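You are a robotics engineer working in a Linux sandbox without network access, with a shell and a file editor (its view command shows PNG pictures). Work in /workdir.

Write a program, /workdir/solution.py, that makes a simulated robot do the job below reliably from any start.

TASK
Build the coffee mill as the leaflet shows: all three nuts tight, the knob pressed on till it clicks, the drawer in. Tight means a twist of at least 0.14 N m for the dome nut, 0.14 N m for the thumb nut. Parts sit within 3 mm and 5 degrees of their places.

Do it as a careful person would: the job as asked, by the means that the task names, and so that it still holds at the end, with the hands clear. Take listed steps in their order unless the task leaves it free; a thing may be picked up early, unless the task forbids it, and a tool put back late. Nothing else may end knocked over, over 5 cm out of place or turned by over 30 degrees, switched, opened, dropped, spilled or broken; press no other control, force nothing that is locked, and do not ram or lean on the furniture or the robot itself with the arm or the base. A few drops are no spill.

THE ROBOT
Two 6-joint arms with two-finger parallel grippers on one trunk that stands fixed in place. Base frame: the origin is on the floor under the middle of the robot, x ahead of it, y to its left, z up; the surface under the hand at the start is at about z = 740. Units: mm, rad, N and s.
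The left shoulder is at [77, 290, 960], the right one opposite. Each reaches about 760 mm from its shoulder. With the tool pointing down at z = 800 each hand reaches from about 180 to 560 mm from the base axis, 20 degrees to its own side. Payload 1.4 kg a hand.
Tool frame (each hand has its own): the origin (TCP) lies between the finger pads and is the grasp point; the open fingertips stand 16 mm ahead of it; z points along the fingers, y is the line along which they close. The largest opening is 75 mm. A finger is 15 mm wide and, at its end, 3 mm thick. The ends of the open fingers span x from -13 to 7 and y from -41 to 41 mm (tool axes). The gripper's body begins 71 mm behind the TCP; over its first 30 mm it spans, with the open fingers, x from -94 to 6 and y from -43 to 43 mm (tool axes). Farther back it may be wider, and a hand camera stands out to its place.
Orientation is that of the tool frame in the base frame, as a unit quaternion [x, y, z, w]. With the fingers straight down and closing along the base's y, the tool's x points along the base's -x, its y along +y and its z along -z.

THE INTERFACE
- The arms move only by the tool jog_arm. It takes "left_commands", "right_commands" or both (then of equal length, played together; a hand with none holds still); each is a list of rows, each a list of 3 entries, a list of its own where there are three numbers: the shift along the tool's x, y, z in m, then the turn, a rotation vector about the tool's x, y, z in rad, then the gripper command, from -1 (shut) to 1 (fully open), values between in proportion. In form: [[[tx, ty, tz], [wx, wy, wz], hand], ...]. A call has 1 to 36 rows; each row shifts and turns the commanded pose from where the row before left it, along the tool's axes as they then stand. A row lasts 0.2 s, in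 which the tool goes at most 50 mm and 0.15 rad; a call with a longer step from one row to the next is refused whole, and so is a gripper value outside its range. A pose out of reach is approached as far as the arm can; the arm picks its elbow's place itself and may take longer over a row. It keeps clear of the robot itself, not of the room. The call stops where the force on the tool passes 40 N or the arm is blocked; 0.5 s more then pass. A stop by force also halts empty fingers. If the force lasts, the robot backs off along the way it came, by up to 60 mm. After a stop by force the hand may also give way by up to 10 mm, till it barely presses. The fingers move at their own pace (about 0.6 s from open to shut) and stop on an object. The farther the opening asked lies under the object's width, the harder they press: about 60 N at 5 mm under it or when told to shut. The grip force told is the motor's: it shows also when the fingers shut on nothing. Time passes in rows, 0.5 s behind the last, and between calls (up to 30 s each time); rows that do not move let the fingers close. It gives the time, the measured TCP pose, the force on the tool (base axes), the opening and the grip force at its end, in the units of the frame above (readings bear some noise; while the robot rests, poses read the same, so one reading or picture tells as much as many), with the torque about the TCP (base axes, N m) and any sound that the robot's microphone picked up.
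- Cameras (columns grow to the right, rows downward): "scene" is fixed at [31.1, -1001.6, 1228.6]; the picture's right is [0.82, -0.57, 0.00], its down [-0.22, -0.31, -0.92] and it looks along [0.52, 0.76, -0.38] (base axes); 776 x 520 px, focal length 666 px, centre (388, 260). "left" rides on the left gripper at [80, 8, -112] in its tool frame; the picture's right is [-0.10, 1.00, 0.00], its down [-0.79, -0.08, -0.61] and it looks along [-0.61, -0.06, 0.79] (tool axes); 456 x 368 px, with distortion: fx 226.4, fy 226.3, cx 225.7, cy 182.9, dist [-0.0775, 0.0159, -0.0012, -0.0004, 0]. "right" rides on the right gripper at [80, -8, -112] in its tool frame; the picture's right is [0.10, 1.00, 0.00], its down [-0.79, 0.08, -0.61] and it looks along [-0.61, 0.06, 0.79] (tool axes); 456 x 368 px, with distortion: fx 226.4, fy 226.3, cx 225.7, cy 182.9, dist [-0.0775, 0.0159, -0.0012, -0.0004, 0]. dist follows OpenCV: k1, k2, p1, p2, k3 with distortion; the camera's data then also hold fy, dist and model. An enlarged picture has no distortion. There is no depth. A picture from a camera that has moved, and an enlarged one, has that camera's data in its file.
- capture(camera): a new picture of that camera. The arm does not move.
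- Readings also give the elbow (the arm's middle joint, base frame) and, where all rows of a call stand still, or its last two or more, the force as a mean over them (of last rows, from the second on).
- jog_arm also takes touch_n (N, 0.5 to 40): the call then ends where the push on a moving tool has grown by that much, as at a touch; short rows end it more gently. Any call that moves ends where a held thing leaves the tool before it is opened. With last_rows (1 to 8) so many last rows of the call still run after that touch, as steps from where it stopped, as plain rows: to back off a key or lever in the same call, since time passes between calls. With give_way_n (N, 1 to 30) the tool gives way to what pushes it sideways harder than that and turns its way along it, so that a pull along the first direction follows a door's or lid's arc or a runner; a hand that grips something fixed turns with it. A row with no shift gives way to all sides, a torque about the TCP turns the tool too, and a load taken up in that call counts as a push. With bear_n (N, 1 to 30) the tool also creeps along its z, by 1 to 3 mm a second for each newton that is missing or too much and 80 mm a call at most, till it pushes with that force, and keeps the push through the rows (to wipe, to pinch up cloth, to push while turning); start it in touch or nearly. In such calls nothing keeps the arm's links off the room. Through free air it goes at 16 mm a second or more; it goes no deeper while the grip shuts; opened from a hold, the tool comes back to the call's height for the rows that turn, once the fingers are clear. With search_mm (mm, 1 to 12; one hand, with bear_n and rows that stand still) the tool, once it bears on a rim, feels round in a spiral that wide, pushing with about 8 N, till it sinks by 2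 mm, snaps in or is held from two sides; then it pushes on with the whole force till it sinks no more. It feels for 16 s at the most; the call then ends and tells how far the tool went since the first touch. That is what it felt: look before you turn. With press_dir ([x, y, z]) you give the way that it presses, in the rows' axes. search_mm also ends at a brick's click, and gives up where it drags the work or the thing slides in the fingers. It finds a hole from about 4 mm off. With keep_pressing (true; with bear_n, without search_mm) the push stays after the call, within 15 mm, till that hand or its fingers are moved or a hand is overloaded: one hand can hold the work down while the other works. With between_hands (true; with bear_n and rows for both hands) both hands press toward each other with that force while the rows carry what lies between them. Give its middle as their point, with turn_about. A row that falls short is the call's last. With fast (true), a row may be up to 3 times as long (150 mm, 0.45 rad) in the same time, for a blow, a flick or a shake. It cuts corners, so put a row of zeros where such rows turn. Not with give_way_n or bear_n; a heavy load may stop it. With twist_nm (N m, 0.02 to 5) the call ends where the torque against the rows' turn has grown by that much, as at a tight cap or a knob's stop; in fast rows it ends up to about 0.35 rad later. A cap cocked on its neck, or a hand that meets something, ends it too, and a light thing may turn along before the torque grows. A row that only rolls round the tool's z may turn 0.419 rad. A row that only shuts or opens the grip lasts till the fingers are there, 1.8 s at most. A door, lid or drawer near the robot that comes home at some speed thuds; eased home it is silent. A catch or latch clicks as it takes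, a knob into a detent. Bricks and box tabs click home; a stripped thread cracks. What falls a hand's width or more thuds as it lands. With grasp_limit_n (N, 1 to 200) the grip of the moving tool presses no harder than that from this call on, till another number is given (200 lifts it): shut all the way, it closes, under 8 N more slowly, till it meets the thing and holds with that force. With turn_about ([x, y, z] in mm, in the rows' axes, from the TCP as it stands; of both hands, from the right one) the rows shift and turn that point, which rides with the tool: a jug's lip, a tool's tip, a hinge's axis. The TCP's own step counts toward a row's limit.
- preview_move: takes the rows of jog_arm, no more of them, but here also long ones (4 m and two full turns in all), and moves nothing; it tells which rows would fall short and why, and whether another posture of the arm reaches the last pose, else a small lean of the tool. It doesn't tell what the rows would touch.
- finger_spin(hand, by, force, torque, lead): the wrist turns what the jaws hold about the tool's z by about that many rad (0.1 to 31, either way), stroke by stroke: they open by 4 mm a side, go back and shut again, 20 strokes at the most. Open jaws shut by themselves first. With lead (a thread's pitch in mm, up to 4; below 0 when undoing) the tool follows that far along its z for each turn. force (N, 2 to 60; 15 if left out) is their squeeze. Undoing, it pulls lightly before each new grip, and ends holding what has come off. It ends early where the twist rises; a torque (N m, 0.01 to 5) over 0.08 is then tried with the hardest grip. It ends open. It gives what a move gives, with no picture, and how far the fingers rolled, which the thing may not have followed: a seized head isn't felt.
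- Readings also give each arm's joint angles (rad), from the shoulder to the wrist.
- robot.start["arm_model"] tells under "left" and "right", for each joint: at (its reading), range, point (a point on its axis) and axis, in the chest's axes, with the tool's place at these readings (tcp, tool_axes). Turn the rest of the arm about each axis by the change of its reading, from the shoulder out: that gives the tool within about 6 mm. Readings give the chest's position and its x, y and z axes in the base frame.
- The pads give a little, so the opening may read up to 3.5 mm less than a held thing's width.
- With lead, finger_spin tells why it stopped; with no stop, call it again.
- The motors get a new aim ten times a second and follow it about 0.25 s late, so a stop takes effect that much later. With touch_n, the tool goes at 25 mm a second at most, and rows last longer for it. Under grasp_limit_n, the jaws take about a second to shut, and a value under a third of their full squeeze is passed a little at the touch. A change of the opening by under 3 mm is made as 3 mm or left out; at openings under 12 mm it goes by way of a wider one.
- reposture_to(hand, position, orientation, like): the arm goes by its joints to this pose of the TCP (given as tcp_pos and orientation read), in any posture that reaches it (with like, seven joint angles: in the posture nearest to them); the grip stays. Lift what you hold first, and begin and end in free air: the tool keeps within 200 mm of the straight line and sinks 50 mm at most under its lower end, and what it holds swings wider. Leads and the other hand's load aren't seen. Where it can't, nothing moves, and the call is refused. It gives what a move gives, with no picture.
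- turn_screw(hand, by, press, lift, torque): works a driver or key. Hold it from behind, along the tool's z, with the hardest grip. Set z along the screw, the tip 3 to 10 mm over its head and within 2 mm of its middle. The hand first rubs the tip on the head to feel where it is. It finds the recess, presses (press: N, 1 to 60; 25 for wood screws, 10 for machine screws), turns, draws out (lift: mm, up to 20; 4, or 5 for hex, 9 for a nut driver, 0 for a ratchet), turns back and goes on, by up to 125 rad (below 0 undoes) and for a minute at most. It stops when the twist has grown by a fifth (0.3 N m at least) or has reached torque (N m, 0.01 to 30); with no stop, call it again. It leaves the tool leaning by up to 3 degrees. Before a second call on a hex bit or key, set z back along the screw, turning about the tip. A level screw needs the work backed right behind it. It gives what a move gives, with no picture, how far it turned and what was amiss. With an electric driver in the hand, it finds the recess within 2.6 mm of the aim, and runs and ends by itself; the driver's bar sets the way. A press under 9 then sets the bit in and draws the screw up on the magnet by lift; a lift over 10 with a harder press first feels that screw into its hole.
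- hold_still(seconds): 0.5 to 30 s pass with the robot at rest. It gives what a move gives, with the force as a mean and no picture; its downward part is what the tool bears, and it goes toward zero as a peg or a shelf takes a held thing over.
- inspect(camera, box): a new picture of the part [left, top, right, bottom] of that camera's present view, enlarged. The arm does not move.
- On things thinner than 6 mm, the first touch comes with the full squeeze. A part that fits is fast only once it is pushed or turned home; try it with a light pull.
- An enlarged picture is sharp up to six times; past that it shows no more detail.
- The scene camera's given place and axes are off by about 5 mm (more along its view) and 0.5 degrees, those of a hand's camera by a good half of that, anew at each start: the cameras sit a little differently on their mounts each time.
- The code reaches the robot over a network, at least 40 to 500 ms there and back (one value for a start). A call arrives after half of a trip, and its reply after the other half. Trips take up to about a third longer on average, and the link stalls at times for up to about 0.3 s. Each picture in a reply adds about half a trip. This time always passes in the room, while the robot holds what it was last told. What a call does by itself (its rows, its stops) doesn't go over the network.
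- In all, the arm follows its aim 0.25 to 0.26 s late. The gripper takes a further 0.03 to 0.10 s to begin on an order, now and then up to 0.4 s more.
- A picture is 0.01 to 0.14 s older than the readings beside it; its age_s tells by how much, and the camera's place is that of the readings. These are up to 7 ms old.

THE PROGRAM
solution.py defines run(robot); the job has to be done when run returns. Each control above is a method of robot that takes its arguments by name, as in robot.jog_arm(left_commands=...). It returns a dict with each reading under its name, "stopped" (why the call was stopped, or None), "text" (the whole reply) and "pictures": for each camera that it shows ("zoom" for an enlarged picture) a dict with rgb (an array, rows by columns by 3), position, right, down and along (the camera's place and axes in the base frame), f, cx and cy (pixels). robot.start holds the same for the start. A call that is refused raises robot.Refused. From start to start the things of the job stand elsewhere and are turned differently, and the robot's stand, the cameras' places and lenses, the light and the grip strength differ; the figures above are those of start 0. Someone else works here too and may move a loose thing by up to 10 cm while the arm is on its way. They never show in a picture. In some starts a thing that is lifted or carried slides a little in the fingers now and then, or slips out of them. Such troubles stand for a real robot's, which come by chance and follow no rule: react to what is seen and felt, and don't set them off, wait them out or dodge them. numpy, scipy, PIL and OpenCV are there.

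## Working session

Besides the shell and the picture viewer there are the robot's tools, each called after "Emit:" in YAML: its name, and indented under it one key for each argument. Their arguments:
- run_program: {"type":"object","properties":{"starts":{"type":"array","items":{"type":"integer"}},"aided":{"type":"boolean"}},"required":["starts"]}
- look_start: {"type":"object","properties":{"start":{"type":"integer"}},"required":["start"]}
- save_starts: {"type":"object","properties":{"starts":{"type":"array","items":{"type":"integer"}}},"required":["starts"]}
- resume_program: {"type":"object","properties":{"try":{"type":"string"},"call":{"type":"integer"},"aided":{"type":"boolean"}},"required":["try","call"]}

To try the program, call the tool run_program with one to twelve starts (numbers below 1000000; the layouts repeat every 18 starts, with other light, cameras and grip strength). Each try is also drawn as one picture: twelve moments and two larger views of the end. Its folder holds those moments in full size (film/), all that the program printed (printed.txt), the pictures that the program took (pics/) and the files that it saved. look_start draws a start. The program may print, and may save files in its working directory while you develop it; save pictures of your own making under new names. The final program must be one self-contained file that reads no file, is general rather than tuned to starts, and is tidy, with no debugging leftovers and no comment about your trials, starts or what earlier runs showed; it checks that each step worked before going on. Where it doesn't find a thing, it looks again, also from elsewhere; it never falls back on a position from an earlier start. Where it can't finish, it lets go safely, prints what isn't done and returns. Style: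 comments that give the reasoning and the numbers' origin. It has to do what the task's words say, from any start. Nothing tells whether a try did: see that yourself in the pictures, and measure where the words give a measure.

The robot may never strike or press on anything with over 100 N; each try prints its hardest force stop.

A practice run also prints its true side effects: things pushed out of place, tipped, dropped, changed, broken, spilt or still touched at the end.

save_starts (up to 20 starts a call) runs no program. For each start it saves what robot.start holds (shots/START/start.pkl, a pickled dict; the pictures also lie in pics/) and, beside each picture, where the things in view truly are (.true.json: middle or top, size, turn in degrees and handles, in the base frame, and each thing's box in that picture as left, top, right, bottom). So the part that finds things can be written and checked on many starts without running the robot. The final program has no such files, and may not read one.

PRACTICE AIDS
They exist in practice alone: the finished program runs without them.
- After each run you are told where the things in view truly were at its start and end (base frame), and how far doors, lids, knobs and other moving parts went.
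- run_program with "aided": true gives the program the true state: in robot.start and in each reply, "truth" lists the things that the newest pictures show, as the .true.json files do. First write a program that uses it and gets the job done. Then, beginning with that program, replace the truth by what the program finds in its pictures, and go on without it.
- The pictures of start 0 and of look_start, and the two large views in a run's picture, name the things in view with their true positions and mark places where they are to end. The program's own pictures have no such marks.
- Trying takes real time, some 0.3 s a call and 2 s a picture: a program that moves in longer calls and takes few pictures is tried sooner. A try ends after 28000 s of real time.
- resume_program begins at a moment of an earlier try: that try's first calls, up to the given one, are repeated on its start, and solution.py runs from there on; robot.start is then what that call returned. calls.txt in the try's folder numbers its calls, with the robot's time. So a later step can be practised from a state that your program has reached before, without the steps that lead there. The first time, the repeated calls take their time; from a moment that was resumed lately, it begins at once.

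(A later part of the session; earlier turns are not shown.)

```bash
cd /workdir; wc -l src/*.py dev/*.py; ls runs | tail -20
```

```text
   117 src/10_geometry.py
   211 src/20_camera.py
   172 src/25_shapes.py
    74 src/26_parts.py
   399 src/30_arm.py
   129 src/40_eyes.py
   156 src/50_plan.py
   275 src/60_hands.py
    27 src/68_seats.py
    43 src/70_job.py
   137 src/72_mill.py
   108 src/74_nuts.py
   177 src/76_top.py
    17 dev/anchor.py
     5 dev/build.py
    21 dev/cal.py
    21 dev/cat.py
    41 dev/common.py
    12 dev/dry.py
    50 dev/e1.py
    25 dev/e2.py
    15 dev/e3.py
    42 dev/e4.py
    25 dev/e5.py
     1 dev/e6.py
   127 dev/e7.py
     5 dev/e8.py
    21 dev/e9.py
    47 dev/fingers.py
    16 dev/hyper.py
    45 dev/hyper2.py
     7 dev/lg.py
    88 dev/lib0.py
   113 dev/measure.py
  2025 dev/mill.py
    14 dev/mont.py
    26 dev/off.py
    27 dev/rec.py
    25 dev/rz.py
     3 dev/s.py
    53 dev/session.py
    14 dev/t1.py
    24 dev/t2.py
    11 dev/t3.py
    12 dev/t4.py
    13 dev/t5.py
     7 dev/t6.py
    34 dev/t7.py
    13 dev/t8.py
     4 dev/t9.py
    40 dev/tools.py
    57 dev/vis0.py
  5171 total
011_start7
012_start7
013_start15
013_start7
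014_start7
015_start7
016_start7
017_start7
018_start7
019_start7
020_start7
021_start7
022_start0
022_start15
022_start7
023_start7
024_start7
025_start7
026_start7
027_start7
```

```bash
cd /workdir; cat src/00*.py src/10_geometry.py src/20_camera.py src/25_shapes.py 2>/dev/null
```

```text
from functools import cached_property, lru_cache
from itertools import combinations, groupby, product

import cv2
import numpy as np
from scipy.linalg import block_diag
from scipy.optimize import linear_sum_assignment
from scipy.spatial import ConvexHull
from scipy.spatial.transform import Rotation

TABLE = 740.0                       # height of the table top, from the task
EX, EY, EZ = np.eye(3)


class Trouble(Exception):
    """A step did not work out."""


# ---------------------------------------------------------------------------------------------
# Geometry. Poses are 4 x 4 matrices in mm; a small change of pose is (shift, rotation vector).
# ---------------------------------------------------------------------------------------------

def rot(vector):
    return cv2.Rodrigues(np.asarray(vector, float))[0]


def rotvec(R):
    sine = np.array([R[2, 1] - R[1, 2], R[0, 2] - R[2, 0], R[1, 0] - R[0, 1]]) / 2
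    size, cosine = norm(sine), (np.trace(R) - 1) / 2
    if cosine < -0.9:               # the sine says little about the axis near half a turn
        return Rotation.from_matrix(R).as_rotvec()
    return sine * (np.arctan2(size, cosine) / size) if size > 1e-9 else sine


def norm(v):
    return np.linalg.norm(v, axis=-1)


def unit(v):
    return v / np.maximum(norm(v), 1e-9)[..., None]


def wrap(angle, period=2 * np.pi):
    return (angle + period / 2) % period - period / 2


def clockwise(start, end):
    """The turn from one heading to another, as a nut is tightened; a slight overshoot is below 0."""
    return (start - end + 0.5) % (2 * np.pi) - 0.5


def pose(place=(0, 0, 0), R=np.eye(3)):
    T = np.eye(4)
    T[:3, :3], T[:3, 3] = R, place
    return T


def upright(x, y, z=TABLE, yaw=0.0):
    return pose((x, y, z), rot(EZ * yaw))


def inv(T):
    return pose(-T[:3, 3] @ T[:3, :3], T[:3, :3].T)


def apply(T, points):
    return np.asarray(points, float) @ T[:3, :3].T + T[:3, 3]


def shifted(T, shift):
    return pose(T[:3, 3] + shift, T[:3, :3])


def nudged(T, change):
    """T after a shift and a turn about its own origin, both in the outer axes."""
    return pose(T[:3, 3] + change[:3], rot(change[3:]) @ T[:3, :3])


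def change_between(A, B):
    return np.r_[B[:3, 3] - A[:3, 3], rotvec(B[:3, :3] @ A[:3, :3].T)]


def yaw_of(T):
    return np.arctan2(T[1, 0], T[0, 0])


def tilt_of(T):
    return np.arccos(np.clip(T[2, 2], -1, 1))


def heading(angle):
    return np.array([np.cos(angle), np.sin(angle), 0.0])


def hand_axes(yaw, lean=0.0):
    """Fingers down, leaning out towards the heading yaw, with the camera behind them."""
    return rot(EZ * yaw) @ rot(-EY * lean) @ np.diag([-1.0, 1.0, -1.0])


def lever(axes, pivots, point):
    """Change of a pose at the point (6 x n) for a unit turn about each of the axes."""
    return np.vstack([np.cross(axes, point - pivots).T, np.transpose(axes)])


def gently(count):
    """The parts of a way that so many steps reach, with a gentle start and end."""
    speeds = np.minimum(np.minimum(np.arange(count), np.arange(count)[::-1]) * 0.4 + 0.3, 1)
    return np.cumsum(speeds) / speeds.sum()


def slopes(function, steps):
    """Value and Jacobian of a function of a small change, by finite differences."""
    value = function(np.zeros(len(steps)))
    return value, np.stack([(function(d) - value) / d.sum() for d in np.diag(steps)], -1)


POSE_STEPS = np.array([1e-2] * 3 + [1e-4] * 3)


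# ---------------------------------------------------------------------------------------------
# Pictures, and the table's grain as the frame of reference
# ---------------------------------------------------------------------------------------------

class View:
    """A picture and the pose T of the camera that took it."""

    def __init__(self, picture):
        self.rgb = np.ascontiguousarray(picture["rgb"], np.uint8)
        self.size = np.array(self.rgb.shape[1::-1])
        axes = np.array([picture["right"], picture["down"], picture["along"]]).T
        self.given = pose(picture["position"], Rotation.from_matrix(axes).as_matrix())
        self.T = self.given
        self.f = np.array([picture["f"], picture.get("fy", picture["f"])])
        self.centre = np.array([picture["cx"], picture["cy"]]) - 0.5    # pixel centres at 0, 1, ...
        self.dist = picture.get("dist")
        self.blind = np.zeros(self.rgb.shape[:2], bool)                 # covered by the hand
        self.cache = {}

    @property
    def eye(self):
        return self.T[:3, 3]

    def project(self, points, T=None):
        T = self.T if T is None else T
        local = (points - T[:3, 3]) @ T[:3, :3]
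        flat = np.clip(local[..., :2] / np.maximum(local[..., 2:], 1e-3), -1.7, 1.7)
        if self.dist is not None:
            k1, k2, p1, p2, k3 = self.dist
            x, y = flat[..., 0], flat[..., 1]
            r2 = x * x + y * y
            gain = 1 + r2 * (k1 + r2 * (k2 + r2 * k3)) + 2 * (p1 * y + p2 * x)
            flat = np.stack([x * gain + p2 * r2, y * gain + p1 * r2], -1)
        return flat * self.f + self.centre

    def rays(self, pixels, T=None):
        flat = (np.asarray(pixels, float) - self.centre) / self.f
        if self.dist is not None:
            flat = cv2.undistortPoints(flat.reshape(-1, 1, 2), np.eye(3),
                                       np.array(self.dist, float)).reshape(flat.shape)
        T = self.T if T is None else T
        return np.concatenate([flat, np.ones_like(flat[..., :1])], -1) @ T[:3, :3].T

    def on_level(self, pixels, z=TABLE, T=None):
        T = self.T if T is None else T
        rays = self.rays(pixels, T)
        return T[:3, 3] + rays * (z - T[2, 3]) / np.minimum(rays[..., 2:], -1e-3)

    def shows(self, pixels, margin=2):
        inside = np.all((pixels >= margin) & (pixels <= self.size - 1 - margin), -1)
        index = np.clip(pixels, 0, self.size - 1).astype(int)
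        return inside & ~self.blind[index[..., 1], index[..., 0]]

    def scale_at(self, point):
        """Pixels per mm."""
        return self.f[0] / max((point - self.eye) @ self.T[:3, 2], 1.0)

    def blurred(self, sigma):
        sigma = round(sigma, 1)
        if sigma not in self.cache:
            self.cache[sigma] = cv2.GaussianBlur(self.rgb.astype(np.float32), (0, 0), sigma)
        return self.cache[sigma]


def sample(image, pixels):
    """Bilinear lookup at an array of pixels (..., 2)."""
    flat = np.asarray(pixels, np.float32).reshape(-1, 2)
    count = len(flat)
    flat = np.resize(flat, (count // 1024 + 1, 1024, 2))      # remap wants a map under 32768 wide
    values = cv2.remap(image, flat, None, cv2.INTER_LINEAR, borderMode=cv2.BORDER_REPLICATE)
    return values.reshape(-1, *image.shape[2:])[:count].reshape(*np.shape(pixels)[:-1],
                                                                *image.shape[2:])


class TableMap:
    """The speckled table top seen from above.

    The arm's readings are off by degrees, but a hand picture laid onto this map gives its camera's
    true pose to a fraction of a millimetre, since some hundred patches of grain match."""

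    CELL = 1.5                      # mm; the speckles are 5 to 10 mm across
    CORNER = np.array([120.0, -750.0])
    SHAPE = (600, 1000)             # a little more than both arms can reach
    PATCH = 14                      # half a patch, in cells

    def __init__(self):
        self.grain = np.zeros(self.SHAPE, np.float32)
        self.edges = None           # lines round the table top
        self.coarse = self.points(np.moveaxis(np.mgrid[:self.SHAPE[0]:5, :self.SHAPE[1]:5], 0, -1))

    def points(self, cells):
        return np.insert(self.CORNER + np.asarray(cells) * self.CELL, 2, TABLE, axis=-1)

    def cells(self, points):
        index = np.rint((np.asarray(points)[..., :2] - self.CORNER) / self.CELL).astype(int)
        index = np.clip(index, 0, np.array(self.SHAPE) - 1)
        return index[..., 0], index[..., 1]

    def spread(self, coarse):
        return cv2.warpAffine(coarse.astype(np.float32), np.array([[5.0, 0, 0], [0, 5.0, 0]]),
                              self.SHAPE[::-1], borderMode=cv2.BORDER_REPLICATE)

    def lay(self, view):
        """The picture as it falls on the table's plane, and how many pixels a cell gets."""
        pixels = self.spread(view.project(self.coarse))
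        seen = cv2.remap((~view.blind).astype(np.uint8), pixels, None, cv2.INTER_NEAREST)
        # Along the line of sight the picture is foreshortened, and that limits its worth.
        finest = view.f[0] * self.CELL * (view.eye[2] - TABLE) / norm(self.coarse - view.eye) ** 2
        return cv2.remap(view.blurred(0.6), pixels, None, cv2.INTER_LINEAR), seen * self.spread(finest)

    def grain_of(self, view):
        """Speckles of the grey, not too dark areas, brought to an even contrast; and their worth."""
        image, worth = self.lay(view)
        red, green, blue = cv2.split(cv2.GaussianBlur(image, (0, 0), 1.5))
        high = np.maximum(np.maximum(red, green), blue)
        low = np.minimum(np.minimum(red, green), blue)
        grey = (worth > 0.3) & (high - low < 0.25 * high) & (high > 45)
        grey = cv2.erode(grey.astype(np.float32), np.ones((5, 5), np.uint8))

        def mean(values, sigma):
            return (cv2.GaussianBlur(values * grey, (0, 0), sigma)
                    / (cv2.GaussianBlur(grey, (0, 0), sigma) + 1e-4))

        light = np.log(cv2.cvtColor(image, cv2.COLOR_RGB2GRAY) + 5)
        detail = mean(light, 1.0) - mean(light, 4.0)
        detail /= np.sqrt(mean(detail ** 2, 8.0)) + 0.004
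        return np.clip(detail, -2, 2) * grey, np.minimum(worth, 1.2) * grey

    def blend(self, views):
        """The views' common grain, with the finer views counting for more."""
        total, weight = 0, 1e-3
        for view in views:
            grain, worth = self.grain_of(view)
            total, weight = total + grain * worth ** 2, weight + worth ** 2
        return total / weight

    def survey(self, views):
        """Take the grain from views of known pose. The table is where they agree on it."""
        grains = [self.grain_of(view) for view in views]
        total = sum(grain * worth ** 2 for grain, worth in grains)
        weight = sum(worth ** 2 for _, worth in grains) + 1e-3
        self.grain = total / weight
        agreed = np.zeros(self.SHAPE, bool)
        for (grain, worth), view in zip(grains, views):
            if view.dist is not None:       # the scene camera's tiles would only agree with themselves
                other = (total - grain * worth ** 2) / (weight - worth ** 2)
                both, own, others = (cv2.GaussianBlur(a * b, (0, 0), 5) for a, b in
                                     ((grain, other), (grain, grain), (other, other)))
                agreed |= (both > 0.65 * np.sqrt((own + 0.05) * (others + 0.05))) & (grain * other != 0)
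        agreed = cv2.morphologyEx(agreed.astype(np.uint8), cv2.MORPH_OPEN, np.ones((9, 9), np.uint8))
        _, labels, stats, _ = cv2.connectedComponentsWithStats(agreed)
        cells = np.argwhere(labels == 1 + np.argmax(stats[1:, cv2.CC_STAT_AREA]))
        self.edges = ConvexHull(self.points(cells)[:, :2]).equations

    def inside(self, points):
        """How far points lie inside the table's edge. The outline found is up to 20 mm too wide."""
        return -(points[..., :2] @ self.edges[:, :2].T + self.edges[:, 2]).max(-1) - 15

    def match(self, grain, other, search):
        """Places in one grain, and the same places in the other, up to search mm away."""
        half, search = self.PATCH, int(search / self.CELL) + 1
        span = half + search
        filled = cv2.blur(((grain != 0) & (other != 0)).astype(np.float32), (2 * half, 2 * half))
        spots, shifts = [], []
        for i, j in np.argwhere(filled[span:-span:half, span:-span:half] > 0.8) * half + span:
            scores = cv2.matchTemplate(other[i - span:i + span, j - span:j + span],
                                       grain[i - half:i + half, j - half:j + half],
                                       cv2.TM_CCOEFF_NORMED)
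            _, best, _, (b, a) = cv2.minMaxLoc(scores)
            if best > 0.55 and 0 < a < 2 * search and 0 < b < 2 * search:
                low, high = scores[[a - 1, a], [b, b - 1]], scores[[a + 1, a], [b, b + 1]]
                fine = (low - high) / (2 * (low + high - 2 * best) - 1e-9)  # a parabola's peak
                # Along a straight edge, such as a floor board's, the match is undecided.
                if scores[max(a - 4, 0):a + 5:8, max(b - 4, 0):b + 5:4].max() < best - 0.15:
                    spots.append([i - 0.5, j - 0.5])
                    shifts.append(np.array([a, b]) + fine - search)
        spots = np.reshape(spots, (-1, 2))
        return self.points(spots), self.points(spots + np.reshape(shifts, (-1, 2)))

    def locate(self, view, doubt):
        """Move the camera, now off by up to doubt mm on the table, to its true pose.

        Gives the pose's covariance, or None (and leaves the pose) if too little table matches."""
        guess = view.T
        prior = np.diag(1 / np.square([doubt / 2] * 3 + [doubt / 400] * 3))
        search = doubt
        for _ in range(4):
            seeming, points = self.match(self.grain_of(view)[0], self.grain, search)
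            if len(points) < 12:
                break
            pixels, before = view.project(seeming), view.project(points)
            for tolerance in (search / 2, search / 4, 1.0, 0.5, 0.3, 0.3):
                miss, J = slopes(lambda d: view.project(points, nudged(view.T, d)) - pixels,
                                 POSE_STEPS)
                H, pull = normal_equations(miss, J, tolerance)
                view.T = nudged(view.T, -np.linalg.solve(
                    H + prior, pull + prior @ change_between(guess, view.T)))
            if np.sum(norm(miss) < 0.7) >= 15 and np.median(norm(pixels - before)) < 3:
                return np.linalg.inv(H + prior)
            search = max(search / 3, 5)
        view.T = guess
        return None


def normal_equations(miss, J, tolerance):
    """For matches that miss by so many pixels; those beyond the tolerance count less and less."""
    # Overlapping patches share their noise: count each as good to 0.3 px only.
    weight = 1 / (1 + (norm(miss) / tolerance) ** 2) ** 2 / 0.3 ** 2
    return np.einsum("n,nai,naj->ij", weight, J, J), np.einsum("n,nai,na->i", weight, J, miss)


# ---------------------------------------------------------------------------------------------
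# Shapes, and fitting them to pictures
# ---------------------------------------------------------------------------------------------

def circle(radius, z, at=(0, 0)):
    angles = np.linspace(0, 2 * np.pi, 41 if radius > 5 else 21)
    return np.c_[at[0] + radius * np.cos(angles), at[1] + radius * np.sin(angles), 0 * angles + z]


def turned(*profile, at=(0, 0)):
    """Corners of a round body from the (radius, height) pairs of its profile."""
    return np.vstack([circle(radius, z, at)[1:] for radius, z in profile])


def rod(radius, low, high, at=(0, 0)):
    return turned((radius, low), (radius, high), at=at)


def block(xs, ys, zs):
    """Corners of a box; a single number stands for the span from minus to plus that much."""
    spans = [span if np.ndim(span) else (-span, span) for span in (xs, ys, zs)]
    return np.stack(np.meshgrid(*spans), -1).reshape(-1, 3).astype(float)


def rectangle(xs, ys, zs):
    """The closed outline of a box that is flat along one axis, given there as [position]."""
    return block(xs, ys, zs)[[0, 1, 3, 2, 0]]


def thinned(points, cell=3.0):
    return points[np.unique(np.floor(points / cell), axis=0, return_index=True)[1]]


class Shape:
    """A union of convex solids, each given by its paint and corners, with lines on the surface."""

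    def __init__(self, *solids, lines=()):
        self.paints = [paint for paint, _ in solids]
        self.solids = [corners for _, corners in solids]
        self.corners = np.vstack(self.solids)
        self.middle = (self.corners.min(0) + self.corners.max(0)) / 2
        self.radius = norm(self.corners - self.middle).max()
        planes, ends, sides = [], [], []
        for corners in self.solids:
            hull = ConvexHull(corners)
            planes.append(np.unique(hull.equations.round(4), axis=0))
            face, opposite = np.nonzero(hull.neighbors > np.arange(len(hull.neighbors))[:, None])
            ends.append(corners[hull.simplices[face[:, None], (opposite[:, None] + [1, 2]) % 3]])
            sides.append(hull.equations[np.c_[face, hull.neighbors[face, opposite]], :3])
        for line in lines:
            ends.append(np.stack([line[:-1], line[1:]], 1))
            sides.append(0 * ends[-1])
        self.planes = np.vstack(planes).astype(np.float32)
        self.firsts = np.cumsum([0] + [len(p) for p in planes[:-1]])
        ends, sides = np.vstack(ends), np.vstack(sides)
        flatness = np.sum(sides[:, 0] * sides[:, 1], -1)
        real = flatness < 0.9999
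        self.ends, self.sides, self.sharp = ends[real], sides[real], flatness[real] < 0.75
        self.knots = thinned(self.corners)

    @cached_property
    def wire(self):
        """Points along all edges."""
        return thinned(np.vstack([np.linspace(a, b, int(norm(b - a) / 2) + 2) for a, b in self.ends]))

    def heights(self, T, points):
        """Of the points over each face's plane."""
        local = apply(inv(T), points).astype(np.float32)
        return local @ self.planes[:, :3].T + self.planes[:, 3]

    def distance(self, T, points):
        """From each point to the surface; negative inside, and a little low near corners."""
        return np.maximum.reduceat(self.heights(T, points), self.firsts, -1).min(-1)

    def gap(self, T, other, where):
        """The room between this shape and another; only roughly where it is over 25 mm."""
        apart = self.distance(T, apply(where, other.middle)) - other.radius
        if apart > 25:
            return apart
        return min(self.distance(T, apply(where, other.wire)).min(),
                   other.distance(where, apply(T, self.knots)).min())

    def hides(self, T, points, eye, skin=0.25):
        """Whether the line from each point to the eye runs deeper than skin through a solid."""
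        near, far = self.heights(T, points) + skin, self.heights(T, eye) + skin
        crossing = near / np.where(near == far, 1e-6, near - far)
        enters = np.maximum.reduceat(np.where(near > far, crossing, 0), self.firsts, -1)
        leaves = np.minimum.reduceat(np.where(near <= far, crossing, 1), self.firsts, -1)
        return np.any(np.minimum(leaves, 1) > np.maximum(enters, 0), -1)

    def outline(self, T, view, blockers=(), count=400):
        """Evenly spread points on the visible edges, and the edges' directions, in own axes."""
        facing = np.einsum("nsi,ni->ns", self.sides, apply(inv(T), view.eye) - self.ends[:, 0]) >= 0
        ends = self.ends[(facing[:, 0] != facing[:, 1]) | (self.sharp & facing[:, 0])]
        pixels = view.project(apply(T, ends))
        lengths = np.minimum(norm(pixels[:, 1] - pixels[:, 0]), 1000) + 1e-6
        run = np.cumsum(lengths)
        at = np.linspace(0, run[-1], int(min(run[-1] / 2, count)) + 2)[1:-1]
        edge = np.searchsorted(run, at)
        along = ends[edge, 1] - ends[edge, 0]
        points = ends[edge, 1] - along * ((run[edge] - at) / lengths[edge])[:, None]
        world = apply(T, points)
        seen = view.shows(view.project(world), 3)
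        for shape, where, skin in [(self, T, 0.25)] + [(*blocker, -0.7) for blocker in blockers]:
            seen[seen] = ~shape.hides(where, world[seen], view.eye, skin)
        return points[seen], unit(along[seen])

    def draw(self, image, T, view, values=None):
        """Fill the solids into an image of the view, the far ones first."""
        solids = [apply(T, corners) for corners in self.solids]
        for k in np.argsort([-norm(corners.mean(0) - view.eye) for corners in solids]):
            hull = cv2.convexHull(np.rint(view.project(solids[k]) * 8).astype(np.int32))
            cv2.fillConvexPoly(image, hull, 1 if values is None else int(values[k]), shift=3)
        return image


def edges_near(view, pixels, normals, reach):
    """The offset along each normal of the likeliest edge within reach px, and its strength."""
    step = max(reach / 8, 0.7)
    offsets = np.arange(-9, 10) * step
    light = np.log(sample(view.blurred(0.7 * 2 ** round(np.log2(step / 0.7))),
                          pixels[:, None] + offsets[:, None] * normals[:, None]) + 15)
    slope = norm(light[:, 2:] - light[:, :-2]) / np.sqrt(3)
    low, mid, high = slope[:, :-2], slope[:, 1:-1], slope[:, 2:]
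    offsets = offsets[2:-2] + step * (low - high) / np.minimum(2 * (low + high - 2 * mid), -1e-6)
    strength = np.where((mid >= low) & (mid > high), mid ** 2 / (mid ** 2 + 0.08 ** 2), 0)
    best = np.argmax(np.sqrt(mid) * strength * np.exp(-1.5 * (offsets / reach) ** 2), 1)
    rows = np.arange(len(best))
    return np.clip(offsets[rows, best], -9 * step, 9 * step), strength[rows, best]


def fit(shape, T, views, freedom, reach, blockers=()):
    """Move a shape from T until its edges lie on those in the pictures, up to reach mm away.

    The columns of freedom are the changes of pose that are likely (one standard deviation).
    Gives the pose, and the share of the visible outline that the pictures bear out."""
    start, x = T, np.zeros(freedom.shape[1])
    middle = apply(T, shape.middle)
    scales = [view.scale_at(middle) for view in views]
    rounds = int(np.log(max(reach * max(scales) / 2.5, 1)) / np.log(1.5)) + 3
    for k in range(rounds):
        if k % 3 == 0:
            outlines = [shape.outline(T, view, blockers) for view in views]
        H, pull, borne = np.eye(len(x)), -x, []
        for view, scale, (points, along) in zip(views, scales, outlines):
            if len(points) < 8:
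                continue
            world = apply(T, points)
            pixels = view.project(world)
            normals = unit(view.project(world + 0.1 * along @ T[:3, :3].T) - pixels) @ QUARTER_TURN
            span = max(reach * scale / 1.5 ** k, 2.5)
            offsets, strength = edges_near(view, pixels, normals, span)
            push = np.stack([np.sum((view.project(world + 0.1 * e) - pixels) * normals, -1) / 0.1
                             for e in np.eye(3)], -1)
            J = np.c_[push, np.cross(world - T[:3, 3], push)] @ freedom
            weight, step = strength, np.zeros(len(x))
            for _ in range(4):      # neighbouring points err alike, so each counts for little
                gain = J.T * weight / (span / 2) ** 2
                step = np.linalg.solve(np.eye(len(x)) + gain @ J, gain @ offsets - x)
                weight = strength / (1 + ((offsets - J @ step) / (span / 4)) ** 2)
            H, pull = H + gain @ J, pull + gain @ offsets
            borne.append(strength * (np.abs(offsets) < max(1.0, 0.4 * scale)))
        if not borne:
            return start, 0.0
        x = x + np.linalg.solve(H, pull)
        T = nudged(start, freedom @ x)
    return T, np.concatenate(borne).mean()


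QUARTER_TURN = np.array([[0.0, 1.0], [-1.0, 0.0]])
```

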